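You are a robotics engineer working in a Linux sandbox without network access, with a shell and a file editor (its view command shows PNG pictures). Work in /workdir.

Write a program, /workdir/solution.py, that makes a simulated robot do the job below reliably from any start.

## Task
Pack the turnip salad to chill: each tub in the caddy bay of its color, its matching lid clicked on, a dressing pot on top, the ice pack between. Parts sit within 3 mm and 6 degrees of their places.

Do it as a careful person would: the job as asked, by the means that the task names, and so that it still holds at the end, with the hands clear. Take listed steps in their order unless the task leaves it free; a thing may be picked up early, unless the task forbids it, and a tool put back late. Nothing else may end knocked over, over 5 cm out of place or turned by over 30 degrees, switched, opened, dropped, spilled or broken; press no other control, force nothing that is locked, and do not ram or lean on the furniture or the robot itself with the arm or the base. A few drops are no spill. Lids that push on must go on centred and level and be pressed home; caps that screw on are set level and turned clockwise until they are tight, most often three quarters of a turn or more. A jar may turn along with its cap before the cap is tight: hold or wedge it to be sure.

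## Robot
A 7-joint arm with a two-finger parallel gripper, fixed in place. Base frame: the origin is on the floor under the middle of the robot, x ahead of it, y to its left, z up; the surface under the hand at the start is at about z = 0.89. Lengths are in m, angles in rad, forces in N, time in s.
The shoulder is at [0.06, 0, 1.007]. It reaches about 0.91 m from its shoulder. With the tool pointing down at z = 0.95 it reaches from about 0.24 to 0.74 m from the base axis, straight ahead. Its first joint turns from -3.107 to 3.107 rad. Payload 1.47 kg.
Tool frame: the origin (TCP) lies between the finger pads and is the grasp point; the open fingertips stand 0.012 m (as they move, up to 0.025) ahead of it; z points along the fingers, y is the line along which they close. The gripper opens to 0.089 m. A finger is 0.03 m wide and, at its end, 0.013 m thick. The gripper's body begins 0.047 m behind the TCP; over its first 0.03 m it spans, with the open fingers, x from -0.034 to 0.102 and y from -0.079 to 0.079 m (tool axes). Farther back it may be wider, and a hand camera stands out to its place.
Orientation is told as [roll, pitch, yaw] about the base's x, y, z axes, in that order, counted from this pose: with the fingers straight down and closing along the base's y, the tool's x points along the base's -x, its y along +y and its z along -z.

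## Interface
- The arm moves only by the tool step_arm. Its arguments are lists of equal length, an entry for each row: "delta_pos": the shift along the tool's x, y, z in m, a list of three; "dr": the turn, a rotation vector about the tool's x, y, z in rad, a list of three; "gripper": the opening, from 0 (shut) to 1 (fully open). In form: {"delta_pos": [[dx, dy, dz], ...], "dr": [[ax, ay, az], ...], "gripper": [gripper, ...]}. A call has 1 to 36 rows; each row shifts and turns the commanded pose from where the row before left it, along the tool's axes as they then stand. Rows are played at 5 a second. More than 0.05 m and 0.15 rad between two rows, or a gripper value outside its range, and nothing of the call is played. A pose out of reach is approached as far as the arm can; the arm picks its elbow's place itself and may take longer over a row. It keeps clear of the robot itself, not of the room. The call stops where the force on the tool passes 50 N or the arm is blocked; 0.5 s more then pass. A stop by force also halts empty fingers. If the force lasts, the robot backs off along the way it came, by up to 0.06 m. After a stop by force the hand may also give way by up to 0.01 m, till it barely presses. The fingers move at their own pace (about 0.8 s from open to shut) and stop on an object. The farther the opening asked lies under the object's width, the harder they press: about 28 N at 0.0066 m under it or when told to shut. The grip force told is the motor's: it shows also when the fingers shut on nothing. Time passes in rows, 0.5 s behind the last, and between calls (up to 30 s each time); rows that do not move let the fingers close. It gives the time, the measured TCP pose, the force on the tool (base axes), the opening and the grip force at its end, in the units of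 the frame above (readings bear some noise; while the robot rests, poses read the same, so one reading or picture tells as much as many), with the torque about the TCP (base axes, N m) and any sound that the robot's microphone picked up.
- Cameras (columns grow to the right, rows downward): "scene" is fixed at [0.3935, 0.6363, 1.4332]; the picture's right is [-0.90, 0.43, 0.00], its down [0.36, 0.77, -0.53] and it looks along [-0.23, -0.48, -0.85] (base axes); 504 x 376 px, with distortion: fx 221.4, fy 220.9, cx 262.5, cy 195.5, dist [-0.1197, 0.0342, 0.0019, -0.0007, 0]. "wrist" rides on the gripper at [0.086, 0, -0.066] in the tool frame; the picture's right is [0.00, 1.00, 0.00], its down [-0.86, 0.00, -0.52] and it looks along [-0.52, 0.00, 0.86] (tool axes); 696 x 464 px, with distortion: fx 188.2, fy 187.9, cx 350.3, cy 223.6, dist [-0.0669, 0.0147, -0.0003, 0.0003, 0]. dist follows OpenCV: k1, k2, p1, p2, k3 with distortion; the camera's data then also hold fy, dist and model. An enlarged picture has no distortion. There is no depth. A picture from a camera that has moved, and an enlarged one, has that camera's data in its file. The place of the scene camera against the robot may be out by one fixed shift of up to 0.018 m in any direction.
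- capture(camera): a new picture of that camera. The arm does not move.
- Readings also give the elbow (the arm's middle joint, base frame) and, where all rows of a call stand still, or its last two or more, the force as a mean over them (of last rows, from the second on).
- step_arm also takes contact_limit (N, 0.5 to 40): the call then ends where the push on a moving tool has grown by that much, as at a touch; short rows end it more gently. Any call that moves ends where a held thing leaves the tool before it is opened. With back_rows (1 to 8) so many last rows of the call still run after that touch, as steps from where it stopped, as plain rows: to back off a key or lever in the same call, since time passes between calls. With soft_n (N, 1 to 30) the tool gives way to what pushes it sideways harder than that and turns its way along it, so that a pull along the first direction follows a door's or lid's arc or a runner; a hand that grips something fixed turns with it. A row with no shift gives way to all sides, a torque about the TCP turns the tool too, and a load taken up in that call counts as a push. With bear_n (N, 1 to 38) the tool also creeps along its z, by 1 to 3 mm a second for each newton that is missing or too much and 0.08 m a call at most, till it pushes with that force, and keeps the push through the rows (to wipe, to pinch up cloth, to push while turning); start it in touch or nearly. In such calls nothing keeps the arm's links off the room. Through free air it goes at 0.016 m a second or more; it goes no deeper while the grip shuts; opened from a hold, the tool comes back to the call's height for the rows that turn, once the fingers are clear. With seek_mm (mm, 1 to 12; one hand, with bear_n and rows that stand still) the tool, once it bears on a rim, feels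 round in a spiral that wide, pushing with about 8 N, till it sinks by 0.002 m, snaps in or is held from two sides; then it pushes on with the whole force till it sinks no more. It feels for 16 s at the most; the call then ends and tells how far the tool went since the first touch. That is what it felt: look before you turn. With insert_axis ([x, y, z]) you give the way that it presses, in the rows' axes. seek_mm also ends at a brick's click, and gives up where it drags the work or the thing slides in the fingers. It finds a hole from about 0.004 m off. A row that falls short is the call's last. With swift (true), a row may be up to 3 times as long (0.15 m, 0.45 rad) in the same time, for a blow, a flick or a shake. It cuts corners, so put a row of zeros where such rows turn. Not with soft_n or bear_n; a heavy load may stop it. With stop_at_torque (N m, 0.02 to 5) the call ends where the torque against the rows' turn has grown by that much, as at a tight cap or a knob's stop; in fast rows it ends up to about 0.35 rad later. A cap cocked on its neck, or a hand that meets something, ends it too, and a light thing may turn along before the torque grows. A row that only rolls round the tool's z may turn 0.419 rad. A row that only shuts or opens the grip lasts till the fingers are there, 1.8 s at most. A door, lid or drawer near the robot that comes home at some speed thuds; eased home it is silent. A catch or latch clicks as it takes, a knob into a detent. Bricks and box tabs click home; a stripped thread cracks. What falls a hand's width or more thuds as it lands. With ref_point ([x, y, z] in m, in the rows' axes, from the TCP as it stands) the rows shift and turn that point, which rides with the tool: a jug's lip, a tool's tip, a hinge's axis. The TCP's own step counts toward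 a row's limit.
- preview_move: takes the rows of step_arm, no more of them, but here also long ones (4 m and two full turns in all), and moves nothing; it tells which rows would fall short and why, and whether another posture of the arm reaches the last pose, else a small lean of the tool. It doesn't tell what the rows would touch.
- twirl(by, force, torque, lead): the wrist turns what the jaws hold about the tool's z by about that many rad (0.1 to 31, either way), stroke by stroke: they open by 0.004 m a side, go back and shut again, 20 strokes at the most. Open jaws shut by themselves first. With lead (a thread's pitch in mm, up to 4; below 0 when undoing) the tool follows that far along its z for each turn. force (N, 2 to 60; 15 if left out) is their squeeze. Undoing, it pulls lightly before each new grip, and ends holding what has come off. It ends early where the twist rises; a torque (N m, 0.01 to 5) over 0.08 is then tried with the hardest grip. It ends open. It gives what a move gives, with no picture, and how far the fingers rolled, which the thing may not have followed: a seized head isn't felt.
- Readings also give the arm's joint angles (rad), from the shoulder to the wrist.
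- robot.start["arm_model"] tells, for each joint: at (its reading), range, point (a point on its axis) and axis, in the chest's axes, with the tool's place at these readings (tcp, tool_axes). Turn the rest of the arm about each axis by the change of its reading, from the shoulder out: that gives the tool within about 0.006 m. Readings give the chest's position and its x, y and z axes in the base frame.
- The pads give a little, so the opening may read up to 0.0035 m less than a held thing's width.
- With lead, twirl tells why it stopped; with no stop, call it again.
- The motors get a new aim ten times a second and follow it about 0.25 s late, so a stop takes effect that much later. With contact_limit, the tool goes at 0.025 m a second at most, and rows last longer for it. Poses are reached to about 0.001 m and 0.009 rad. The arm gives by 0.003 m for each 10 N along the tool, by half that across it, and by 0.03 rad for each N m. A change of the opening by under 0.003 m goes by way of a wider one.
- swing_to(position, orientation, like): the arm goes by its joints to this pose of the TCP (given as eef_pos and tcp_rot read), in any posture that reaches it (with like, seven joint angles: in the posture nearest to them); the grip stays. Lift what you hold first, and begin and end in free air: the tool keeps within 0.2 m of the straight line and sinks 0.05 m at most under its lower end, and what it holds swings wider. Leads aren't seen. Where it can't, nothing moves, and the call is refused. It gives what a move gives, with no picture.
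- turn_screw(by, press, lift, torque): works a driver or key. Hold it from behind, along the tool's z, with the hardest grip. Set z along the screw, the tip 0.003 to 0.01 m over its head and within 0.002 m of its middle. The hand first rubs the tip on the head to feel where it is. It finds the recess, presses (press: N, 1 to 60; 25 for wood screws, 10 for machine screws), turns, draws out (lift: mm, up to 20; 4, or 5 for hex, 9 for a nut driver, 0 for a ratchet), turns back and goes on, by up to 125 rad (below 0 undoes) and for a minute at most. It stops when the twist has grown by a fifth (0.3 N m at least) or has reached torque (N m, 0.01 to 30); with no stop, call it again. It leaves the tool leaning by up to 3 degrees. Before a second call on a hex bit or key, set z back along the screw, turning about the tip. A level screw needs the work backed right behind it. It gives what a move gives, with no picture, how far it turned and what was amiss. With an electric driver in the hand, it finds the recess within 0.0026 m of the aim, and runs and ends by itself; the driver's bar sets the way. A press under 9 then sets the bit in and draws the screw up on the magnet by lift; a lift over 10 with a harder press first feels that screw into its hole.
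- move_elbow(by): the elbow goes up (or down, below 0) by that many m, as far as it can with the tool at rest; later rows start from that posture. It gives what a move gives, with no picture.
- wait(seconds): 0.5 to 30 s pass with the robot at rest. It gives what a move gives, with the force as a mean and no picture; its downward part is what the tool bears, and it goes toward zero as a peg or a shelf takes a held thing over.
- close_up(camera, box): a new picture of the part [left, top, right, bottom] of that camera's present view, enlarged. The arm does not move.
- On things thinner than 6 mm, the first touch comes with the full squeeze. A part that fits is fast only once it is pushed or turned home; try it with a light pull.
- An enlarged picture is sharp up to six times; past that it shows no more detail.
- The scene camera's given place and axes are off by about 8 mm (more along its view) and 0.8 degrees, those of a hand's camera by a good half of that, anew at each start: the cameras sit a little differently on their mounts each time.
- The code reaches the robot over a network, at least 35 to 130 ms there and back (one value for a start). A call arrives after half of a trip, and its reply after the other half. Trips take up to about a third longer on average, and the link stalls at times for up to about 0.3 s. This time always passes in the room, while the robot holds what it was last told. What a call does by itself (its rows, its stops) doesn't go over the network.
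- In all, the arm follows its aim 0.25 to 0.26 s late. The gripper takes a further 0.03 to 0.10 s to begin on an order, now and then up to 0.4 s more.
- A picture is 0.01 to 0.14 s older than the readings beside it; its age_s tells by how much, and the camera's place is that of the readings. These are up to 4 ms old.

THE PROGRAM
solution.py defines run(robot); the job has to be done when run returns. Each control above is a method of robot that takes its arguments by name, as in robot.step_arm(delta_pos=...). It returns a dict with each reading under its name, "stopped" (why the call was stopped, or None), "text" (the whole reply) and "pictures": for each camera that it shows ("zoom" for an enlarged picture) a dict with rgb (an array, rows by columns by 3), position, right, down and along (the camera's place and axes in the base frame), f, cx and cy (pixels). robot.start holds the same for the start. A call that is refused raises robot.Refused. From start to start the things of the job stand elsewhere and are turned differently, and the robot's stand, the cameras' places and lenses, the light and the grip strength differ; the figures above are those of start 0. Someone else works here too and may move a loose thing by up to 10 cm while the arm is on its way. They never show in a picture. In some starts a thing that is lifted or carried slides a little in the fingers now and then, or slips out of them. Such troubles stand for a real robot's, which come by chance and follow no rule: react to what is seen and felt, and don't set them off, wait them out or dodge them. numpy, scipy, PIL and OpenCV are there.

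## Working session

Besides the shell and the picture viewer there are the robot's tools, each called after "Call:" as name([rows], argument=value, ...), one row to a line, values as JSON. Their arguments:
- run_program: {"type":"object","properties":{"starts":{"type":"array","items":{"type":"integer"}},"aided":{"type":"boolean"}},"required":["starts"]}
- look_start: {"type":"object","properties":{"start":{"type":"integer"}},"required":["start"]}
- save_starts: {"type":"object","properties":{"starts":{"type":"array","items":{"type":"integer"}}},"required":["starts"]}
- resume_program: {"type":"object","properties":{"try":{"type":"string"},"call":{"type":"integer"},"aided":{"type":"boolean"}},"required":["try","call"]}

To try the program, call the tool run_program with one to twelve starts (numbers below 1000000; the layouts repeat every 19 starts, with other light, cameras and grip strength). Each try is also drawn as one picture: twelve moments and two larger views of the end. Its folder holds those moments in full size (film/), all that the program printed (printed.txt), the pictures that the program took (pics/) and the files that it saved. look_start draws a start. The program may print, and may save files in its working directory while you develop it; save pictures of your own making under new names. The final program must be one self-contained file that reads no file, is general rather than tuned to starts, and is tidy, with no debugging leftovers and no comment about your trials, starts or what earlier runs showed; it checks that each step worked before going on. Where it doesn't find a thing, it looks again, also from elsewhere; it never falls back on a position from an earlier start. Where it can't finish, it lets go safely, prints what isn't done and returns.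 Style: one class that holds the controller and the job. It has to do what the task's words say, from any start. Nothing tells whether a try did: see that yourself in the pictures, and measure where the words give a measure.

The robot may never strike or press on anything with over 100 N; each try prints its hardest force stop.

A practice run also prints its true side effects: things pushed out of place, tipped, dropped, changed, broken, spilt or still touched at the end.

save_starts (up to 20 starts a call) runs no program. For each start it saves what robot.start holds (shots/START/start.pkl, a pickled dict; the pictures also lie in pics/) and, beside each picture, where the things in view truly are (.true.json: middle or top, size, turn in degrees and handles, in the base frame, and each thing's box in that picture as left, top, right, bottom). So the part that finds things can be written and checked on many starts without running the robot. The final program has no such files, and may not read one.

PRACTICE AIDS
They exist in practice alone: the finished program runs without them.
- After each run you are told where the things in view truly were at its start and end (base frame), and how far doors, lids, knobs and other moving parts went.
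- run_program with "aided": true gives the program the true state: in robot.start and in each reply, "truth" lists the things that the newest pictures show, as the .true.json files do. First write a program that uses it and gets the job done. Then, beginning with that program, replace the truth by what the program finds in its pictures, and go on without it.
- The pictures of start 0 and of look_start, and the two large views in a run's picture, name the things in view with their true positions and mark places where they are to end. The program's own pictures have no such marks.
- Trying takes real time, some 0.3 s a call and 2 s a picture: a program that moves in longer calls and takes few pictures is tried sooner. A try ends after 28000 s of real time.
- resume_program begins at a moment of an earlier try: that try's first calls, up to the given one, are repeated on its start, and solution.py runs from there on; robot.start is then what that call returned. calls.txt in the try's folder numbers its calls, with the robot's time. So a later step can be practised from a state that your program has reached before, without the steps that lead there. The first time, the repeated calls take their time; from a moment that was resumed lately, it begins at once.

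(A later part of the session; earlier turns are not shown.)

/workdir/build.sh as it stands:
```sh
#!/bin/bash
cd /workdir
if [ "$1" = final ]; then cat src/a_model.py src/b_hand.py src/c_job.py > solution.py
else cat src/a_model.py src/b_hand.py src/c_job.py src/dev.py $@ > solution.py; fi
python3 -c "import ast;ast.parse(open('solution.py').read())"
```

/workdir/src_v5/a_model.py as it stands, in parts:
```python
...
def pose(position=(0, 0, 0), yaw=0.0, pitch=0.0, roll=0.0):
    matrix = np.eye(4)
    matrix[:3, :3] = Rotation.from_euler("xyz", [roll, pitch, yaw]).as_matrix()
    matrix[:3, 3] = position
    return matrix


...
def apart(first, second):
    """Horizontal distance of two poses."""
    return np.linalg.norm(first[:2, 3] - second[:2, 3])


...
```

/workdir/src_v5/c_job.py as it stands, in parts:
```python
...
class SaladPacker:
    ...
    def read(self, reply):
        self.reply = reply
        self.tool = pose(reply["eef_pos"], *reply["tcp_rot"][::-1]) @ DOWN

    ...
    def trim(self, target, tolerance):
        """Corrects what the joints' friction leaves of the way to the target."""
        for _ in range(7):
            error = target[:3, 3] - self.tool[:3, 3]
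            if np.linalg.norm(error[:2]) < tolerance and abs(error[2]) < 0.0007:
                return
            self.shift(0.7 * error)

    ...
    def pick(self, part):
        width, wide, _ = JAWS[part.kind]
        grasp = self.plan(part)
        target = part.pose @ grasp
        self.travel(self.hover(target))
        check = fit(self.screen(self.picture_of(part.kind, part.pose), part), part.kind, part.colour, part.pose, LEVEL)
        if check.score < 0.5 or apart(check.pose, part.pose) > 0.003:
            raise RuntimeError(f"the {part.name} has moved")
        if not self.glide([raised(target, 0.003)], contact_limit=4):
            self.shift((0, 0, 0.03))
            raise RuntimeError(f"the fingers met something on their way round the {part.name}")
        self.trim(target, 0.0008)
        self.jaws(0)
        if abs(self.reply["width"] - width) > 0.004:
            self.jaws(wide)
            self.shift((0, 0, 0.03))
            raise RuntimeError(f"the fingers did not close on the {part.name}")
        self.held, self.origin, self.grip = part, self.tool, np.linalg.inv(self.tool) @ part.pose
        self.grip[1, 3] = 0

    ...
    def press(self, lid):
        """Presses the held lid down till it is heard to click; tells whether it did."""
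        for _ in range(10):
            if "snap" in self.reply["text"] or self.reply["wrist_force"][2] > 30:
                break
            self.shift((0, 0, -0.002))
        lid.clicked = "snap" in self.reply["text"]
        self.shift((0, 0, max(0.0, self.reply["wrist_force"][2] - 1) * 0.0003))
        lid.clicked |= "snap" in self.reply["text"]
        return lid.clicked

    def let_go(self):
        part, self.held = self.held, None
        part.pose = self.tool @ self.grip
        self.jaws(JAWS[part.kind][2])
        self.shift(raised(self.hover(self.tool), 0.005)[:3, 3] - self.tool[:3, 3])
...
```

```bash
cd /workdir && cat src/a_model.py
```

```text
"""Packs the salad caddy: tubs into their bays, lids on, dressing pots on top, ice pack between.

Every part is found with the hand camera (colour templates, then a fit of its outline), and the
camera's mount is calibrated on the caddy's bays first. Lengths are in m, poses are 4x4 matrices,
and a part's origin is the middle of its foot.
"""
import itertools
from collections import namedtuple
from contextlib import suppress
from functools import lru_cache
from types import SimpleNamespace

import cv2
import numpy as np
from scipy.ndimage import gaussian_filter1d
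from scipy.optimize import least_squares
from scipy.spatial.transform import Rotation

# A prism with a rounded-rectangle section: half length, half width, corner radius, z range.
Prism = namedtuple("Prism", "a b r low high")
# An edge of a part, rounded with the radius bead about the height z. It shows as a change of colour
# while the view leans (outward / upward) between lo and hi; side is 1 where the part's colour lies
# inside of it and -1 where it lies outside.
Outline = namedtuple("Outline", "a b r z bead side lo hi")

INF = np.inf
COLOURS = ("red", "yellow", "green", "blue")
COUNTER = 0.89       # rough height of the counter; the calibration measures it
TRAY_FLOOR = 0.004   # above the counter
BAY_FLOOR = 0.0092   # above the counter
LID_SEAT = 0.044     # foot of a clicked lid above the foot of its tub
LID_DECK = 0.0106    # flat top of a lid above its foot
CHAMFER = 0.003      # round the ice pack's top
RISE = {"tub": 0.0, "lid": LID_SEAT, "pot": LID_DECK}   # of a packed part above what it stands on

SOLIDS = {
    "bay": [Prism(0.0545, 0.0335, 0.016, -BAY_FLOOR, 0.022)],
    "tub": [Prism(0.05, 0.028, 0.012, 0, 0.052)],
    "lid": [Prism(0.053, 0.031, 0.015, 0, LID_DECK), Prism(0.0195, 0.0195, 0.0195, LID_DECK, 0.0207)],
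    "pot": [Prism(0.0155, 0.0155, 0.0155, 0, 0.038)],
    "ice": [Prism(0.08, 0.011, 0.004, 0, 0.086)],
}
OUTLINES = {
    "bay": [Outline(0.047, 0.0249, 0.0102, -0.0006, 0.0008, 1, -INF, 0.22)],
    "tub": [Outline(0.0501, 0.028, 0.0123, 0.05, 0.0025, 1, -INF, 0.05),
            Outline(0.05, 0.0281, 0.0125, 0.0029, 0, 1, 0.15, INF),
            Outline(0.0481, 0.0262, 0.0108, 0.0519, 0.0005, -1, 0.15, INF)],
    "lid": [Outline(0.053, 0.0311, 0.0153, 0.0089, 0.0021, 1, -INF, 0.02),
            Outline(0.041, 0.019, 0.0034, 0.0109, 0, -1, -INF, INF),
            Outline(0.0528, 0.0309, 0.015, 0, 0, 1, 0.1, INF)],
    "pot": [Outline(0.0155, 0.0155, 0.0155, 0.0373, 0, 1, -INF, 0.15),
            Outline(0.0156, 0.0156, 0.0156, 0.029, 0, 1, 0.4, INF),
            Outline(0.0152, 0.0152, 0.0152, 0.0022, 0, 1, 0.4, INF)],
    "ice": [Outline(0.08, 0.011, 0.006, 0.0804, 0.0058, 1, -INF, 0.15),
            Outline(0.0799, 0.0111, 0.0062, 0.0054, 0.0054, 1, 0.1, INF)],
}
# Hue range (degrees), least saturation, and a linear RGB mix that is high for each colour.
PAINTS = {
    "red": ((-25, 17), 0.2, (1.0, -1.6, 0.6)),
    "yellow": ((37, 70), 0.48, (-0.4, 1.4, -1.0)),
    "green": ((70, 150), 0.15, (-0.7, 1.0, -0.3)),
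    "blue": ((195, 270), 0.1, (-0.5, -0.5, 1.0)),
    "mint": ((115, 196), 0.07, (-1.0, 0.6, 0.4)),
    "salad": ((16, 56), 0.28, None),
}


# ---------------------------------------------------------------- geometry

def pose(position=(0, 0, 0), yaw=0.0, pitch=0.0, roll=0.0):
    matrix = np.eye(4)
    matrix[:3, :3] = Rotation.from_euler("xyz", [roll, pitch, yaw]).as_matrix()
    matrix[:3, 3] = position
    return matrix


def nudged(matrix, step):
    """The pose shifted by step[:3] and turned by step[3:], both in its own axes."""
    change = np.eye(4)
    change[:3, :3] = Rotation.from_rotvec(step[3:]).as_matrix()
    change[:3, 3] = step[:3]
    return matrix @ change


def raised(matrix, height):
    return pose((0, 0, height)) @ matrix


def apply(matrix, points):
    return points @ matrix[:3, :3].T + matrix[:3, 3]


def unapply(matrix, points):
    return (points - matrix[:3, 3]) @ matrix[:3, :3]


def yaw_of(matrix):
    return np.arctan2(matrix[1, 0], matrix[0, 0])


def tilt_of(matrix):
    return np.arccos(np.clip(matrix[2, 2], -1, 1))


def apart(first, second):
    """Horizontal distance of two poses."""
    return np.linalg.norm(first[:2, 3] - second[:2, 3])


def middle_of(poses):
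    """The level pose amid four that stand two by two, with its x along theirs."""
    middle = np.mean([p[:3, 3] for p in poses], axis=0)
    offsets = np.array([p[:2, 3] for p in poses]) - middle[:2]
    along = np.sign(offsets @ poses[0][:2, 0]) @ offsets
    return pose(middle, wrap(np.arctan2(along[1], along[0]), np.pi))


def planar_change(before, after):
    """The shift and turn on the counter that takes the first poses' places nearest to the second's."""
    old, new = (np.array([complex(*p[:2, 3]) for p in poses]) for poses in (before, after))
    turn = np.angle(np.vdot(old - old.mean(), new - new.mean()))
    shift = new.mean() - old.mean() * np.exp(1j * turn)
    return pose((shift.real, shift.imag, 0), turn)


def turn_between(first, second):
    return Rotation.from_matrix(first[:3, :3].T @ second[:3, :3]).as_rotvec()


def wrap(angle, period=2 * np.pi):
    return (angle + period / 2) % period - period / 2


def unit(vectors):
    return vectors / np.linalg.norm(vectors, axis=-1, keepdims=True)


def outside(shape, x, y):
    """Signed distance from the rounded rectangle of a prism or outline."""
    dx, dy = np.abs(x) - shape.a + shape.r, np.abs(y) - shape.b + shape.r
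    return np.hypot(np.maximum(dx, 0), np.maximum(dy, 0)) + np.minimum(np.maximum(dx, dy), 0) - shape.r


def clearance(prism, points):
    """Signed distance of points (in the prism's frame) from the prism."""
    z = points[..., 2]
    return np.maximum(outside(prism, points[..., 0], points[..., 1]), np.maximum(prism.low - z, z - prism.high))


@lru_cache(maxsize=None)
def loop(a, b, r, z, spacing):
    """Points round a rounded rectangle, with their outward normals."""
    def spread(length):
        count = int(np.ceil(length / spacing))
        return (np.arange(count) + 0.5) / max(count, 1) * 2 - 1

    rows = []
    for sign in (1, -1):
        rows += [(t * (a - r), sign * b, z, 0, sign, 0) for t in spread(2 * (a - r))]
        rows += [(sign * a, t * (b - r), z, sign, 0, 0) for t in spread(2 * (b - r))]
    for sx, sy in itertools.product((1, -1), repeat=2):
        for t in (spread(np.pi / 2 * r) + 1) * np.pi / 4:
            nx, ny = sx * np.cos(t), sy * np.sin(t)
            rows.append((sx * (a - r) + r * nx, sy * (b - r) + r * ny, z, nx, ny, 0))
    rows = np.array(rows, float)
    return rows[:, :3], rows[:, 3:]


def skin(kind):
    """Points on the upper and lower edges of a part."""
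    return np.vstack([loop(p.a, p.b, p.r, z, 0.012)[0] for p in SOLIDS[kind] for z in (p.low, p.high)])


# ---------------------------------------------------------------- pictures

def camera_pose(picture):
    matrix = pose(picture["position"])
    axes = np.stack([picture["right"], picture["down"], picture["along"]], axis=1)
    matrix[:3, :3] = Rotation.from_matrix(axes).as_matrix()
    return matrix


def make_view(picture, camera):
    return SimpleNamespace(
        rgb=np.asarray(picture["rgb"], np.float32), camera=camera, blockers=[],
        focal=np.array([picture["f"], picture.get("fy", picture["f"])]),
        centre=np.array([picture["cx"], picture["cy"]]), dist=picture.get("dist", np.zeros(5)))


def project(view, points):
    """Pixels of points in the base frame; far outside the picture for those behind the camera."""
    local = unapply(view.camera, points)
    depth = np.maximum(local[..., 2], 1e-4)
    x, y = local[..., 0] / depth, local[..., 1] / depth
    r2 = np.minimum(x * x + y * y, 25)
    k1, k2, p1, p2, k3 = view.dist
    radial = 1 + r2 * (k1 + r2 * (k2 + r2 * k3))
    u = x * radial + 2 * p1 * x * y + p2 * (r2 + 2 * x * x)
    v = y * radial + 2 * p2 * x * y + p1 * (r2 + 2 * y * y)
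    return np.where(r2[..., None] < 25, np.stack([u, v], axis=-1) * view.focal + view.centre, -1e4)


def sample(view, points):
    """Colours at a two-dimensional array of points; black outside the picture."""
    return cv2.remap(view.rgb, project(view, points).astype(np.float32), None, cv2.INTER_LINEAR)


def in_sight(view, points, own=()):
    """Which points lie in the picture and behind none of the view's blockers or of own prisms."""
    pixels = project(view, points)
    height, width = view.rgb.shape[:2]
    seen = np.all((pixels > 4) & (pixels < [width - 5, height - 5]), axis=1)
    share = np.linspace(0.12, 1, 40)[:, None, None] ** 2
    rays = points + share * (view.camera[:3, 3] - points)
    for place, prism in itertools.chain(view.blockers, own):
        seen &= clearance(prism, unapply(place, rays)).min(axis=0) > 0.001
    return seen


def ramp(value, low, high):
    return np.clip((value - low) / (high - low), 0, 1)


def painted(rgb, colour):
    """How well each pixel has the colour, from 0 to 1. Over-exposed pixels need less saturation."""
    hue, saturation, value = cv2.split(cv2.cvtColor(rgb, cv2.COLOR_RGB2HSV))
    if colour == "white":
        return ramp(-saturation, -0.36, -0.24) * ramp(value, 70, 120)
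    (low, high), least, _ = PAINTS[colour]
    least = least * (1 - 0.8 * ramp(rgb[..., 1], 205, 250))
    off = np.abs(wrap(hue - (low + high) / 2, 360)) - (high - low) / 2
    return ramp(-off, -3, 3) * ramp(saturation / least, 0.8, 1.2) * ramp(value, 15, 35)


def tint(rgb, colour):
    """How strongly each pixel leans to the colour, whatever its brightness."""
    return rgb @ np.float32(PAINTS[colour][2]) / (rgb.sum(axis=-1) + 30)


def fading(inner, outer):
    """How much a tint fades from inner to outer, from 0 (hardly) to 1 (by more than half)."""
    return ramp((inner - outer) / (np.maximum(inner, 0) + 0.015), 0.15, 0.55)


def spot(view, kind, colour, centre, radius, foot):
    """Rough poses, with scores and the best first, of parts that stand at this height near centre."""
    cell = 0.001 if kind == "pot" else 0.002
    edge = OUTLINES[kind][0]
    border = int((np.hypot(edge.a, edge.b) + 0.01) / cell)
    steps = np.arange(-int(radius / cell) - border, int(radius / cell) + border + 1) * cell
    x, y = np.meshgrid(centre[0] + steps, centre[1] + steps)
    rgb = sample(view, np.stack([x, y, np.full_like(x, foot + edge.z)], axis=-1))
    paint = painted(rgb, colour).astype(np.float32)
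    side = int(2 * edge.a / cell) if kind != "pot" else int(edge.a / cell)
    likely = cv2.blur(paint, (side, side)) > {"tub": 0.04, "pot": 0.7}.get(kind, 0.08)
    stride = 1 if kind == "pot" else 2
    rows, columns = np.nonzero(likely[border:-border:stride, border:-border:stride])
    at = (rows * stride + border) * len(steps) + columns * stride + border
    if not len(at):
        return []

    def values(image, points, yaw=0.0):
        offsets = np.rint(apply(pose(yaw=yaw), points) / cell).astype(int)
        return image.ravel()[at[:, None] + offsets[:, 1] * len(steps) + offsets[:, 0]]

    rim, outward = loop(edge.a, edge.b, edge.r, 0, 0.004 if kind == "pot" else 0.008)

    def band(inset):
        return rim - inset * outward

    yaws = np.arange(0, np.pi, np.pi / 24)
    if kind == "pot":
        yaws = np.zeros(1)
        grey = cv2.GaussianBlur(rgb[..., 2], (0, 0), 0.8)
        gx, gy = cv2.Sobel(grey, -1, 1, 0) / 8, cv2.Sobel(grey, -1, 0, 1) / 8
        size = np.hypot(gx, gy) + 3
        step = values(gx / size, rim) * outward[:, 0] + values(gy / size, rim) * outward[:, 1]
        even = values(paint * 3 / size, np.vstack([band(0.005), band(0.011)])).mean(axis=1)
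        scores = [np.abs(step).mean(axis=1) * np.sqrt(even)]
    elif kind == "tub":
        wide = cv2.dilate(paint, np.ones((3, 3)))
        salad = painted(rgb, "salad") * (1 - 0.7 * paint)
        scores = [values(wide, band(0.002), yaw).mean(axis=1) ** 2 * values(salad, band(0.016), yaw).mean(axis=1)
                  * (1 - 0.5 * values(paint, band(-0.006), yaw).mean(axis=1)) for yaw in yaws]
    else:
        tints, scores = tint(rgb, colour), []
        for yaw in yaws:
            inner = values(tints, band(0.005), yaw)
            score = (values(paint, band(0.005), yaw) * fading(inner, values(tints, band(-0.005), yaw))).mean(axis=1)
            if kind == "lid":
                ends = np.abs(rim[:, 0]) > 0.024
                score *= fading(inner[:, ends], values(tints, band(0.019)[ends], yaw)).mean(axis=1)
            else:
                score *= values(paint, rim[::2] * (0.6, 0.2, 0), yaw).mean(axis=1)
            scores.append(score)
    best, best_yaw = np.max(scores, axis=0), yaws[np.argmax(scores, axis=0)]
    x, y = x.ravel()[at], y.ravel()[at]
    found = []
    while len(found) < (10 if kind == "pot" else 3) and best.max() > 0.3:
        i = best.argmax()
        found.append((best[i], pose((x[i], y[i], foot), best_yaw[i])))
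        best[np.hypot(x - x[i], y - y[i]) < max(0.025, 0.8 * edge.a)] = 0
    return found


def find_edges(view, kind, colour, place, reach):
    """Looks for the part's colour edges within reach of where this pose puts them.

    Gives, for each outline point in sight: the point (part's frame), the direction across the line
    of sight in which it was sought, where the edge was met (base frame), and whether there was one.
    """
    eye = view.camera[:3, 3]
    rows = []
    for edge in OUTLINES[kind]:
        points, outward = loop(edge.a, edge.b, edge.r, edge.z, 0.0015 if kind == "pot" else 0.0025)
        to_eye = unapply(place, eye) - points
        lean = np.sum(to_eye * outward, axis=1) / np.maximum(to_eye[:, 2], 1e-6)
        normals = outward * edge.side
        table = np.column_stack([points - edge.bead * normals, normals, np.full(len(points), edge.bead)])
        rows.append(table[(lean > edge.lo) & (lean < edge.hi)])
    rows = np.vstack(rows)
    rows = rows[in_sight(view, apply(place, rows[:, :3]), [(place, prism) for prism in SOLIDS[kind][1:]])]
    if len(rows) < 12:
        return None
    cores, normals, beads = rows[:, :3], rows[:, 3:6] @ place[:3, :3].T, rows[:, 6]
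    points = apply(place, cores)
    along = np.cross(place[:3, 2], normals)
    across = unit(np.cross(along, eye - points))
    across *= np.sign(np.sum(across * normals, axis=1, keepdims=True))
    pixel = np.median(unapply(view.camera, points)[:, 2]) / view.focal[0]
    blur = max(0.00025, 0.9 * pixel, reach / 12)
    step = blur / 2
    chamfer = int(CHAMFER / step) if kind == "ice" else 0
    offsets = np.arange(-int(reach / step) - 8 - chamfer, int(reach / step) + 9) * step
    lines = points[:, None] + (offsets + beads[:, None])[..., None] * across[:, None]
    profile = sum(sample(view, lines + shift * along[:, None]) for shift in (-0.0006, 0, 0.0006)) / 3
    slope = gaussian_filter1d(profile, 2, axis=1, order=1) * 5
    inner, outer = np.roll(profile, 6, axis=1), np.roll(profile, -6, axis=1)
    if colour == "white":
        strength = np.linalg.norm(slope, axis=-1)
        merit = np.minimum(strength, 15 + 0.2 * strength)
    else:
        strength = -slope @ PAINTS[colour][2]
        merit = strength * painted(inner, colour) * (0.2 + 0.8 * fading(tint(inner, colour), tint(outer, colour)))
    if chamfer:
        # A chamfer that glares is whiter than the face within it, and ends where the brightness falls.
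        face, fall = np.roll(inner, chamfer, axis=1), -slope[..., 1]
        glare = (painted(face, colour) > 0.5) & np.all(inner - face > (25, -10, -10), axis=-1) & (fall > merit)
        strength, merit = np.where(glare, fall, strength), np.where(glare, fall, merit)
    peak = (strength >= np.roll(strength, 1, axis=1)) & (strength > np.roll(strength, -1, axis=1))
    merit = merit * peak * (np.abs(offsets) <= reach)
    index = np.arange(len(points))
    at = np.clip((merit * np.exp(-(offsets / reach) ** 2)).argmax(axis=1), 1, len(offsets) - 2)
    before, middle, after = (strength[index, at + k] for k in (-1, 0, 1))
    fraction = np.clip(0.5 * (before - after) / np.minimum(before - 2 * middle + after, -1e-6), -0.5, 0.5)
    met = points + (offsets[at] + fraction * step)[:, None] * across
    return SimpleNamespace(points=cores, across=across, met=met, found=merit[index, at] > 6, pixel=pixel,
                           sides=np.rint(np.arctan2(rows[:, 4], rows[:, 3]) / (np.pi / 2)).astype(int) % 4)


def misfit(edges, place):
    return np.sum((apply(place, edges.points) - edges.met) * edges.across, axis=1)


def fit(view, kind, colour, guess, doubt, reach=0.006, frame=None):
    """Fits a part's pose to its edges, from a guess whose spread is doubt along and about the frame's axes.

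    Gives the pose, the share of the outline in sight that fits (short sides count about as much as
    long ones), and the horizontal uncertainty.
    """
    place, total = guess, np.zeros(6)
    within = np.eye(4) if frame is None else np.linalg.inv(frame) @ guess
    axes = within[:3, :3]
    motion = np.block([[axes, np.cross(within[:3, 3], axes.T).T], [np.zeros((3, 3)), axes]])
    prior = motion.T @ np.diag(1 / np.square(doubt)) @ motion
    for width in (reach, 0.6 * reach, 0.002, 0.0012, 0.0012):
        edges = find_edges(view, kind, colour, place, width)
        if edges is None:
            return SimpleNamespace(pose=guess, score=0.0, spread=INF)
        for scale in (width / 2, width / 4, width / 6, width / 6):
            error = misfit(edges, place)
            across = edges.across @ place[:3, :3]
            jacobian = np.hstack([across, np.cross(edges.points, across)])
            weight = edges.found / (1 + (error / scale) ** 2) ** 2 / 0.0005 ** 2
            information = jacobian.T @ (jacobian * weight[:, None]) + prior
            step = -np.linalg.solve(information, jacobian.T @ (weight * error) + prior @ total)
            place, total = nudged(place, step), total + step
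    fits = edges.found / (1 + (misfit(edges, place) / max(0.0007, 0.85 * edges.pixel)) ** 4)
    top = OUTLINES[kind][0].z
    sway = np.array([(1, 0, 0, 0, top, 0), (0, 1, 0, -top, 0, 0)])
    spread = np.sqrt(np.linalg.eigvalsh(sway @ np.linalg.inv(information) @ sway.T).max())
    score = np.average(fits, weights=1 / np.maximum(np.bincount(edges.sides), 16)[edges.sides])
    return SimpleNamespace(pose=place, score=score, spread=spread)


def standing(view, kind, place, floor):
    """The level pose at this height in which the part's top shows where it does in the given pose."""
    rise = OUTLINES[kind][0].z
    top = apply(place, np.array([0, 0, rise]))
    sight = top - view.camera[:3, 3]
    top += sight * (floor + rise - top[2]) / min(sight[2], -0.01)
    return pose((top[0], top[1], floor), yaw_of(place))


def capped(view, place):
    """Whether a pot's cap shows at this pose, whiter than what is round it; a lid's empty ring is not."""
    radii = np.array([0.004, 0.008, 0.012, 0.02, 0.023, 0.026, 0.029])[:, None, None]
    circles = radii * loop(1, 1, 1, 0, 0.13)[0] + (0, 0, OUTLINES["pot"][0].z)
    white = sample(view, apply(place, circles)).min(axis=-1)
    return np.median(white[:3]) > min(1.15 * np.percentile(white[3:], 75), 235)
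```

```bash
cd /workdir && cat src/b_hand.py && cat src/dev.py && cat t21.py t22.py t23.py
```

```text
# ---------------------------------------------------------------- the hand and the arm

FULL_OPENING = 0.0888
DOWN = np.diag([-1.0, 1.0, -1.0, 1.0])   # the tool's axes at zero roll, pitch and yaw
WRIST_BACK, WRIST_ASIDE = 0.2468, 0.076  # from the TCP to the wrist's bend
STRETCH = 0.634                          # the farthest that bend is taken from the shoulder
TWIST = 2.5                              # the farthest the last joint is turned from its middle
# Per part: width between the pads, opening to come down with, opening to let go with.
JAWS = {"tub": (0.056, 0.072, 0.066), "lid": (0.038, 0.054, 0.047),
        "pot": (0.031, 0.045, 0.04), "ice": (0.022, 0.04, 0.031)}
# Per part: how far above its seat it enters the bay, tub, ring or slot.
ENTRY = {"tub": 0.022, "lid": 0.009, "pot": 0.011, "ice": 0.022}


def fingertip(opening):
    """How far the fingertips stand ahead of the TCP; they swing on 55 mm links."""
    return np.sqrt(0.055 ** 2 - (opening / 2 - 0.0089) ** 2) - 0.03


def hand_boxes(opening):
    """The hand as (centre, prism) in the tool's frame; the camera's housing comes last."""
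    tip = fingertip(opening)
    boxes = []
    for sign in (1, -1):
        boxes.append(((0, sign * (opening / 2 + 0.0065), 0), Prism(0.0155, 0.0065, 0.001, tip - 0.04, tip)))
        boxes.append(((0, sign * (opening / 2 + 0.019), 0), Prism(0.0155, 0.016, 0.001, tip - 0.08, tip - 0.04)))
    return boxes + [((0, 0, 0), Prism(0.036, 0.055, 0.01, -0.16, -0.047)),
                    ((-0.055, 0, 0), Prism(0.021, 0.03, 0.001, -0.16, -0.08)),
                    ((0.086, 0, 0), Prism(0.018, 0.022, 0.001, -0.09, -0.047))]


@lru_cache(maxsize=None)
def hand_skin(opening):
    return np.vstack([loop(p.a, p.b, p.r, z, 0.012)[0] + centre for centre, p in hand_boxes(opening)
                      for z in np.linspace(p.low, p.high, 4)])


def tool_angles(tool):
    """Yaw, pitch and roll of a tool pose, as the robot counts them."""
    return Rotation.from_matrix((tool @ DOWN)[:3, :3]).as_euler("xyz")[::-1]


def grasps(kind):
    """Tool poses in the part's frame that hold it, each with its cost."""
    tip = fingertip(JAWS[kind][0])
    yaws = np.arange(0, 2 * np.pi, np.pi / 12 if kind in ("lid", "pot") else np.pi)
    for yaw, pitch in itertools.product(yaws, np.arange(-0.3, 0.71, 0.1)):
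        lean = abs(pitch) + 1e-9
        if kind == "lid":
            # The pads' lower corners pass the ring's middle just above the deck.
            corner = min(0.015 * np.cos(lean), 0.003 / np.tan(lean))
            ahead = np.sign(pitch) * (corner - 0.015 * np.cos(lean))
            height = LID_DECK + 0.0012 + 0.015 * np.sin(lean)
        else:
            lowest, pinch = {"tub": (0.0265, 0.05), "pot": (0.016, 0.033), "ice": (0.06, 0.074)}[kind]
            height = lowest + 0.015 * np.sin(lean)
            ahead = -(pinch - height) * np.tan(pitch)
        tips = pose(yaw=yaw) @ pose((ahead, 0, height), pitch=pitch) @ DOWN
        askew = 0.3 * abs(wrap(yaw, np.pi)) if kind == "lid" else 0
        yield 4 * lean + (0.5 if pitch < -0.01 else 0) + askew, nudged(tips, (0, 0, -tip, 0, 0, 0))


import pickle, time, traceback
class Dev(SaladPacker):
    SAVE=True; VERB=False
    def __init__(self, robot):
        self.elb=9; self.n=0; self.T={}; self.calls=0; self.pots_t=[]; self.j1=0
        super().__init__(robot)
    def read(self, reply):
        super().read(reply); self.calls+=1
        self.truth(reply); self.elb=min(self.elb,reply['elbow'][2]); self.j1=max(self.j1,reply['joint angles'][0])
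        extra=[l for l in reply['text'].split('\n') if l.split(':')[0] not in ('time','eef_pos','tcp_rot','wrist_force','ft_torque','width','grasp_force','joint angles','elbow',"joints allow a turn about the tool's z of",'chest position','chest axes','mean force') and 'changed by as much' not in l]
        if extra or self.VERB: self.log(f"[{self.calls-1} t{reply['time']}]",reply['eef_pos'],reply['wrist_force'],reply['width'],extra)
    def log(self,*a):
        with open('log.txt','a') as f: print(*a,file=f)
    def truth(self,reply):
        t=reply.get('truth')
        if t:
            self.pots_t=[x for x in t if x['name']=='dressing pot'] or self.pots_t
            for x in t:
                o=self.T.get(x['name'])
                if o and x['name']!='dressing pot' and 'centre' in x and not (self.held and self.held.colour+' ' in x['name'].replace('ice','mint')):
                    d=np.linalg.norm(np.subtract(x['centre'],o['centre']))
                    if d>.004 and x['name']!=getattr(self,'lastheld',None): self.log('  TRUTH moved',x['name'],o['centre'],x['centre'],x.get('yaw'),x.get('tilt'),'call',self.calls)
                self.T[x['name']]=x
    def true_err(self,part,P):
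        if not self.T or P is None: return ''
        h={'tub':0.026,'lid':0.0103,'pot':0.019,'ice':0.043,'bay':0}[part.kind]; c=apply(P,np.array([0,0,h]))
        if part.kind=='pot':
            if not self.pots_t: return ''
            t=min(self.pots_t,key=lambda x:np.linalg.norm(c-x['centre']))
        else: t=self.T.get({'tub':part.colour+' salad tub','lid':part.colour+' tub lid','ice':'ice pack','bay':'stoneware caddy'}[part.kind])
        if t is None: return ''
        tc=np.array(t['centre'])
        if part.kind=='bay':
            a,b=dict(zip(COLOURS,[(-1,1),(1,1),(-1,-1),(1,-1)]))[part.colour]; tc=apply(pose(tc,np.radians(t['yaw'])),np.array([a*.0545,b*.058,-0.006]))
        return f"err {np.round((c-tc)*1000,1)} yaw {0 if part.kind=='pot' else np.degrees(wrap(yaw_of(P)-np.radians(t['yaw']),np.pi)):.1f} truetilt {t.get('tilt')}"
    def picture(self, points):
        orig=self.robot.close_up; me=self
        class R:
            def close_up(s,**k):
                r=orig(**k); me.truth(r); me.calls+=1; return r
        rb=self.robot; self.robot=R()
        try: view=super().picture(points)
        finally: self.robot=rb
        view.n=self.n; self.n+=1
        if self.SAVE:
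            d=dict(vars(view)); d.pop('hand'); d.pop('blockers'); d['rgb']=cv2.imencode('.jpg',view.rgb.astype(np.uint8),[1,97,cv2.IMWRITE_JPEG_SAMPLING_FACTOR,cv2.IMWRITE_JPEG_SAMPLING_FACTOR_444])[1]
            d.update(parts={p.name:(p.kind,p.colour,p.pose,p.packed) for p in self.parts},held=self.held and self.held.name,grip=self.grip,counter=self.counter,mount=self.mount,
                     reply={k:v for k,v in self.reply.items() if k!='pictures'},T=dict(self.T),pots_t=self.pots_t,why=[f.name for f in traceback.extract_stack()[-6:-1]],call=self.calls-1)
            pickle.dump(d,open(f'p{view.n:03d}.pkl','wb'))
        return view
    def measure(self, view, part, guess):
        r=super().measure(view,part,guess); self.lastm=r
        if traceback.extract_stack()[-2].name=='pick': self.log(f'  p{view.n} hover {part.name} sc {r.score:.2f} off {apart(r.pose,guess)*1000:.1f}')
        return r
    def update(self, view, part):
        ok=super().update(view,part); r=self.lastm
        self.log(f'  p{view.n} update {part.name} {ok} sc {r.score:.2f} sp {r.spread*1000:.2f} z {r.pose[2,3]:.4f} tilt {np.degrees(tilt_of(r.pose)):.1f}',self.true_err(part,r.pose)); return ok
    def discover(self, view, part, centre, radius=.27, rise=0):
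        P=super().discover(view,part,centre,radius,rise)
        if P is not None: self.log(f'  p{view.n} discover {part.name} {np.round(P[:3,3],3)}',self.true_err(part,P))
        return P
    def calibrate(self):
        global least_squares
        ls=least_squares
        def spy(*a,**k):
            s=ls(*a,**k); self.log('  calib',np.round(s.x[:7]*1000,2),np.percentile(np.abs(s.fun),[50,85,95]).round(2)); return s
        least_squares=spy
        try: super().calibrate()
        finally: least_squares=ls
    def sight_bays(self):
        s=super().sight_bays(); self.log('  sights',len(s)); return s
    def unwind(self):
        j=self.reply['joint angles']; t=self.reply['time']; super().unwind()
        if self.reply['time']!=t: self.log('  unwind',np.round(j,2),np.round(self.reply['joint angles'],2),round(self.reply['time']-t,1),'held' if self.held else '')
    def check_grip(self):
        g=self.grip; self.lastheld={'tub':self.held.colour+' salad tub','lid':self.held.colour+' tub lid'}.get(self.held.kind,'ice pack')
        try: super().check_grip()
        finally:
            d=self.grip@np.linalg.inv(g)
            self.log(f'  p{self.n-1} grip {self.held.name} d',np.round((self.grip[:3,3]-g[:3,3])*1000,1),np.round(np.degrees(Rotation.from_matrix(d[:3,:3]).as_rotvec()),1),'pitch',np.round(tool_angles(self.tool)[1],2),self.true_err(self.held,self.tool@self.grip))
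    def lower(self,part,drop):
        ok=super().lower(part,drop); self.log(f'  lower {ok} off',np.round((self.tool[:3,3]-drop[:3,3])*1000,1),'F',self.reply['wrist_force'],self.reply['ft_torque']); return ok
    def attempt(self,step,*a):
        def spy(*a):
            try: step(*a)
            except Exception as e: self.log(f'TROUBLE call {self.calls-1} t {self.reply["time"]}:',e); raise
        ok=super().attempt(spy,*a)
        if not (ok and step.__name__ in ('pick','place')): self.log('STEP',step.__name__,a[0].name if a else '',ok,f"call {self.calls-1} t {self.reply['time']} cpu {time.process_time():.0f} elb {self.elb:.2f} j1 {self.j1:.2f}")
        return ok
def print(*a,_p=print,**k):
    if not (a and str(a[0]).startswith('packed the')): _p(*a,**k)
def run(robot):
    Dev(robot).run()
import pickle,glob,numpy as np,sys
exec(open('src/a_model.py').read())
E={k:[] for k in ('tub','lid','pot','ice','icebel','seatbel')}
for run in sorted(sum((glob.glob(f'runs/{r}_start*') for r in sys.argv[1:]),[])):
    fs=sorted(glob.glob(run+'/p[0-9]*.pkl'))
    d=pickle.load(open(fs[-1],'rb')); T=d['T']; P=d['parts']
    c=T['stoneware caddy']; 
    tubs=np.array([T[k+' salad tub']['centre'][:2] for k in COLOURS])
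    yaw=np.radians(c['yaw']); R=np.array([[np.cos(yaw),np.sin(yaw)],[-np.sin(yaw),np.cos(yaw)]])
    loc=lambda p:R@(np.array(p[:2])-c['centre'][:2])*1000
    bays=np.array([(-1,1),(1,1),(-1,-1),(1,-1)])*(54.5,58)
    t=np.array([loc(x) for x in tubs])-bays
    l=np.array([loc(T[k+' tub lid']['centre']) for k in COLOURS])-bays
    pots=np.array([loc(x['centre']) for x in d['pots_t']]); p=np.array([min(pots-b,key=np.linalg.norm) for b in bays])
    i=loc(T['ice pack']['centre']); ib=loc(P['ice pack'][2][:3,3]); sb=loc(np.mean([P[k+' lid'][2][:3,3] for k in COLOURS],axis=0)); bb=loc(np.mean([P[k+' bay'][2][:3,3] for k in COLOURS],axis=0))
    print(run[5:],'tub',np.linalg.norm(t,axis=1).round(1),'pot',np.linalg.norm(p,axis=1).round(1),'ice',i.round(1),'seen',ib.round(1),'lids mid',sb.round(1),'bays mid',bb.round(1))
    E['tub']+=list(t); E['lid']+=list(l); E['pot']+=list(p); E['ice'].append(i); E['icebel'].append(ib-bb); E['seatbel'].append(sb-bb)
for k,v in E.items(): v=np.array(v); print(k,'mean',v.mean(0).round(2),'sd',v.std(0).round(2),'max',np.linalg.norm(v,axis=1).max().round(2))
import pickle,glob,numpy as np,sys
exec(open('src/a_model.py').read()+open('src/b_hand.py').read()+open('src/c_job.py').read().split('class SaladPacker')[0])
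E={k:[] for k in ('tub-bay','lid-tub','lid-bay','pot-lid','pot-bay')}
H=[]
for run in sorted(sum((glob.glob(f'runs/{r}_start*') for r in sys.argv[1:]),[])):
    fs=sorted(glob.glob(run+'/p[0-9]*.pkl'))
    d=pickle.load(open(fs[-1],'rb')); P={k:v[2] for k,v in d['parts'].items()}
    R=middle_of([P[c+' bay'] for c in COLOURS])[:2,:2].T
    for c in COLOURS:
        b,t,l,p=[P[n][:2,3] for n in (c+' bay',c+' tub',c+' lid',f'pot for the {c} lid')]
        for k,v in zip(E,(t-b,l-t,l-b,p-l,p-b)): E[k].append(R@v*1000)
for k,v in E.items(): v=np.array(v); n=np.linalg.norm(v,axis=1); print(k,'mean',v.mean(0).round(2),'sd',v.std(0).round(2),'range',v.min(0).round(1),v.max(0).round(1),'norm 90/max',np.percentile(n,[90,100]).round(2))
from off import *
ims=[]; S={}
for run in sorted(sum((glob.glob(f'runs/{r}_start*') for r in sys.argv[1:]),[])):
    for f in sorted(glob.glob(run+'/p[0-9]*.pkl')):
        d=pickle.load(open(f,'rb'))
        if 'pick' not in d['why']: continue
        v=V(f,None); o=Off(v)
        part=min((p for p in o.loose if p.pose is not None and not p.packed),key=lambda p:apart(p.pose,v.tool))
        c=fit(o.screen(v,part),part.kind,part.colour,part.pose,LEVEL)
        S.setdefault(part.kind,[]).append((c.score,apart(c.pose,part.pose)*1000))
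        if c.score<0.7 or apart(c.pose,part.pose)>.002:
            print(f[5:],part.name,'%.2f'%c.score,(unapply(part.pose,c.pose[:3,3])*1000).round(1),'sp %.1f'%(c.spread*1000))
            if part.kind=='ice' and len(ims)<6: im=overlay(v,part.kind,part.colour,part.pose,s=1,reach=.004); cv2.putText(im,f[5:],(5,20),0,.6,(0,0,255),2); ims.append(im)
for k,a in S.items(): a=np.array(a); print(k,len(a),np.percentile(a[:,0],[0,5,50]).round(2),np.percentile(a[:,1],[50,95,100]).round(1))
save(ims,3)
```

```bash
cd /workdir && python3 - <<'E'
s=open('src/c_job.py').read()
s=s.replace("if check.score < 0.5 or apart(check.pose, part.pose) > 0.003:","if check.score < 0.5 or apart(check.pose, part.pose) > 0.005:")
old='''        lid.clicked |= "snap" in self.reply["text"]
        return lid.clicked
'''
new='''        lid.clicked |= "snap" in self.reply["text"]
        if lid.clicked:
            # The arm gives way as it presses, and draws the tub off the middle of its bay.
            off = self.bays[lid.colour].pose[:2, 3] - (self.tool @ self.grip)[:2, 3]
            self.trim(pose((*off, 0)) @ self.tool, 0.0005)
        return lid.clicked
'''
assert old in s
s=s.replace(old,new)
open('src/c_job.py','w').write(s)
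E
./build.sh && python3 t22.py 023 && python3 t21.py 023; ls runs | tail -3; sed -n 272,290p src/c_job.py
```

```text
tub-bay mean [-0.07 -0.04] sd [0.51 0.52] range [-1.2 -1.2] [1.  0.9] norm 90/max [1.08 1.31]
lid-tub mean [0.18 0.57] sd [0.36 0.5 ] range [-0.7 -0.3] [0.8 2.2] norm 90/max [1.28 2.22]
lid-bay mean [0.11 0.52] sd [0.55 0.57] range [-1.  -0.9] [1.2 1.6] norm 90/max [1.27 1.62]
pot-lid mean [-0.24  0.23] sd [0.4 0.5] range [-1.2 -1. ] [0.6 1.1] norm 90/max [1.05 1.2 ]
pot-bay mean [-0.13  0.76] sd [0.64 0.78] range [-1.6 -1.1] [1.4 2.2] norm 90/max [1.88 2.34]
023_start381 tub [1.5 2.1 0.2 1.1] pot [0.5 2.1 1.5 1.1] ice [0.8 0.7] seen [-0.1  0.6] lids mid [0.3 0.6] bays mid [-0.5  0.5]
023_start383 tub [0.7 0.8 1.6 0.7] pot [0.7 1.6 1.6 0.7] ice [ 1.4 -0. ] seen [1.5 0.4] lids mid [0.4 0.3] bays mid [-0.   0.4]
023_start386 tub [0.7 0.7 0.7 0.7] pot [0.7 0.7 0.7 1.6] ice [ 1.4 -0. ] seen [ 0.9 -0.3] lids mid [0.4 0.2] bays mid [-0.1 -0.3]
023_start387 tub [1.6 1.8 1.3 1.8] pot [0.5 1.8 1.3 2.3] ice [-1.4  1.5] seen [-1.7  1.4] lids mid [-0.4  0.8] bays mid [0.2 0.2]
023_start389 tub [0.7 0.8 1.5 0.8] pot [0.7 0.8 1.5 1.6] ice [0.7 0.7] seen [0.1 0.3] lids mid [-0.4  0.5] bays mid [-0.4 -0.5]
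023_start391 tub [1.6 0.7 0.7 0.7] pot [1.6 0.7 0.7 1.6] ice [0.  1.4] seen [0.1 0.9] lids mid [0.6 0.8] bays mid [0.6 0. ]
023_start393 tub [1.6 1.6 0.7 1.6] pot [1.5 2.9 0.7 1.6] ice [-1.4  1.4] seen [-1.5  1.3] lids mid [-0.1  1.1] bays mid [-0.2  0.4]
023_start394 tub [1.5 0.7 1.6 0.7] pot [2.5 1.5 2.5 0.7] ice [0. 0.] seen [-0.5  0.1] lids mid [-0.1  1.1] bays mid [-0.2  0.2]
023_start395 tub [1.4 0.5 0.6 0.8] pot [1.9 0.5 1.  0.8] ice [-0.7  0.7] seen [-1.   0.8] lids mid [0.5 0.3] bays mid [0.6 0.4]
023_start396 tub [0.7 0.7 0.7 0.8] pot [1.5 1.6 0.7 0.7] ice [ 0.7 -0.7] seen [ 0.2 -1. ] lids mid [-0.4  0.3] bays mid [-0.3 -0.2]
023_start397 tub [0.7 1.6 1.6 1.6] pot [0.7 0.7 1.6 0.7] ice [0.7 0.7] seen [0.7 0.6] lids mid [0.3 1.3] bays mid [-0.2  0.4]
023_start398 tub [1.  0.5 1.  1. ] pot [1.  0.5 0.5 1. ] ice [-1.4  0. ] seen [-1.3  0.2] lids mid [-0.1  0.1] bays mid [ 0.2 -0.5]
tub mean [-0.12  0.72] sd [0.61 0.64] max 2.14
lid mean [-0.12  0.72] sd [0.61 0.64] max 2.14
pot mean [-0.14  0.74] sd [0.7 0.9] max 2.91
ice mean [0.07 0.53] sd [1.01 0.66] max 2.0
icebel mean [-0.19  0.36] sd [1.11 0.54] max 2.28
seatbel mean [0.12 0.53] sd [0.36 0.35] max 0.99
023_start396
023_start397
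023_start398
                    return grasp
        raise RuntimeError(f"found no free grasp on the {part.name}")

    # ------------------------------------------------------------ seeing

    def picture(self, points):
        """An enlarged picture from the hand camera that shows these points."""
        camera = self.tool @ self.mount
        whole = make_view(self.lens, camera)
        size = np.array(whole.rgb.shape[1::-1])
        pixels = np.clip(project(whole, points), 0, size - 1)
        low, high = pixels.min(axis=0), pixels.max(axis=0)
        half = size / 2 * np.clip(((high - low) / size).max(), 0.22, 1)
        middle = np.clip((low + high) / 2, half, size - half)
        box = [int(v) for v in (*(middle - half), *(middle + half))]
        view = make_view(self.robot.close_up(camera="wrist", box=box)["pictures"]["zoom"], camera)
        view.tool = self.tool
        view.hand = [(self.tool @ pose(centre), prism) for centre, prism in hand_boxes(self.reply["width"])[:-1]]
        return view
```

Call:
run_program(starts=[400,401], aided=true)

```text
start 400: the program ran to its end; ended at 501 s after 383 calls; force stops 0; side effects: none; picture: runs/024_start400/film.png
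truly, at the start (base frame, m): stoneware caddy middle [0.43, 0.346, 0.905], turned -41.0 degrees; red salad tub middle [0.215, 0.518, 0.92], turned -43.0 degrees; dressing pot middle [0.252, 0.436, 0.913], turned 63.0 degrees; yellow salad tub middle [0.188, 0.676, 0.92], turned -44.0 degrees; dressing pot middle [0.301, 0.464, 0.913], turned -45.0 degrees; green salad tub middle [0.28, 0.583, 0.92], turned -45.0 degrees; dressing pot middle [0.335, 0.498, 0.913], turned -45.0 degrees; blue salad tub middle [0.123, 0.611, 0.92], turned -46.0 degrees; dressing pot middle [0.368, 0.531, 0.913], turned -45.0 degrees; ice pack middle [0.566, 0.242, 0.937], turned 45.0 degrees; red tub lid middle [0.762, 0.094, 0.904], turned 129.0 degrees; yellow tub lid middle [0.698, 0.043, 0.904], turned -45.0 degrees; green tub lid middle [0.603, 0.139, 0.904], turned -44.0 degrees; blue tub lid middle [0.669, 0.205, 0.904], turned -43.0 degrees; tub tray middle [0.225, 0.574, 0.896], turned -45.0 degrees
truly, at the end (base frame, m): stoneware caddy middle [0.43, 0.346, 0.905], turned -41.0 degrees; red salad tub middle [0.426, 0.427, 0.925], turned -41.0 degrees; dressing pot middle [0.351, 0.337, 0.973], turned 30.0 degrees; yellow salad tub middle [0.508, 0.355, 0.925], turned -41.0 degrees; dressing pot middle [0.509, 0.355, 0.973], turned -75.0 degrees; green salad tub middle [0.35, 0.338, 0.925], turned -40.0 degrees; dressing pot middle [0.426, 0.427, 0.973], turned -45.0 degrees; blue salad tub middle [0.434, 0.267, 0.925], turned -41.0 degrees; dressing pot middle [0.434, 0.267, 0.973], turned -75.0 degrees; ice pack middle [0.429, 0.348, 0.942], turned 140.0 degrees; red tub lid middle [0.426, 0.427, 0.954], turned 139.0 degrees; yellow tub lid middle [0.508, 0.355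, 0.954], turned -40.0 degrees; green tub lid middle [0.35, 0.338, 0.954], turned -40.0 degrees; blue tub lid middle [0.434, 0.267, 0.954], turned -41.0 degrees; sponge middle [0.728, 0.318, 0.906]; lid tray middle [0.661, 0.146, 0.896], turned -45.0 degrees
truly, parts that move: processor speed dial turns from 0 (shut) to 100 (open) degrees: 0 at the start, 0 to 0 on the way, 0 at the end
everything is packed

start 401: the program ran to its end; ended at 556 s after 441 calls; force stops 0; side effects: none; picture: runs/024_start401/film.png
truly, at the start (base frame, m): stoneware caddy middle [0.37, 0.359, 0.905], turned -45.0 degrees; red salad tub middle [0.145, 0.518, 0.92], turned -43.0 degrees; dressing pot middle [0.207, 0.416, 0.913], turned 122.0 degrees; yellow salad tub middle [0.117, 0.676, 0.92], turned -44.0 degrees; dressing pot middle [0.231, 0.464, 0.913], turned -45.0 degrees; green salad tub middle [0.21, 0.583, 0.92], turned -45.0 degrees; dressing pot middle [0.264, 0.498, 0.913], turned -45.0 degrees; blue salad tub middle [0.052, 0.611, 0.92], turned -46.0 degrees; dressing pot middle [0.297, 0.531, 0.913], turned -45.0 degrees; ice pack middle [0.485, 0.228, 0.937], turned 49.0 degrees; red tub lid middle [0.692, 0.11, 0.904], turned -42.0 degrees; yellow tub lid middle [0.631, 0.039, 0.904], turned -41.0 degrees; green tub lid middle [0.529, 0.128, 0.904], turned -40.0 degrees; blue tub lid middle [0.59, 0.199, 0.904], turned -39.0 degrees; tub tray middle [0.154, 0.574, 0.896], turned -45.0 degrees
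truly, at the end (base frame, m): stoneware caddy middle [0.37, 0.359, 0.905], turned -45.0 degrees; red salad tub middle [0.373, 0.439, 0.925], turned -45.0 degrees; dressing pot middle [0.368, 0.28, 0.973], turned 92.0 degrees; yellow salad tub middle [0.449, 0.361, 0.925], turned -44.0 degrees; dressing pot middle [0.448, 0.361, 0.973], turned -75.0 degrees; green salad tub middle [0.29, 0.356, 0.925], turned -45.0 degrees; dressing pot middle [0.289, 0.356, 0.973], turned -45.0 degrees; blue salad tub middle [0.367, 0.28, 0.925], turned -45.0 degrees; dressing pot middle [0.373, 0.44, 0.973], turned -45.0 degrees; ice pack middle [0.369, 0.359, 0.942], turned 135.0 degrees; red tub lid middle [0.373, 0.439, 0.954], turned -45.0 degrees; yellow tub lid middle [0.449, 0.361, 0.954], turned -45.0 degrees; green tub lid middle [0.29, 0.356, 0.954], turned -45.0 degrees; blue tub lid middle [0.367, 0.28, 0.954], turned -45.0 degrees; sponge middle [0.657, 0.318, 0.906]; lid tray middle [0.587, 0.14, 0.896], turned -41.0 degrees
truly, parts that move: processor speed dial turns from 0 (shut) to 100 (open) degrees: 0 at the start, 0 to 0 on the way, 0 at the end
everything is packed
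```

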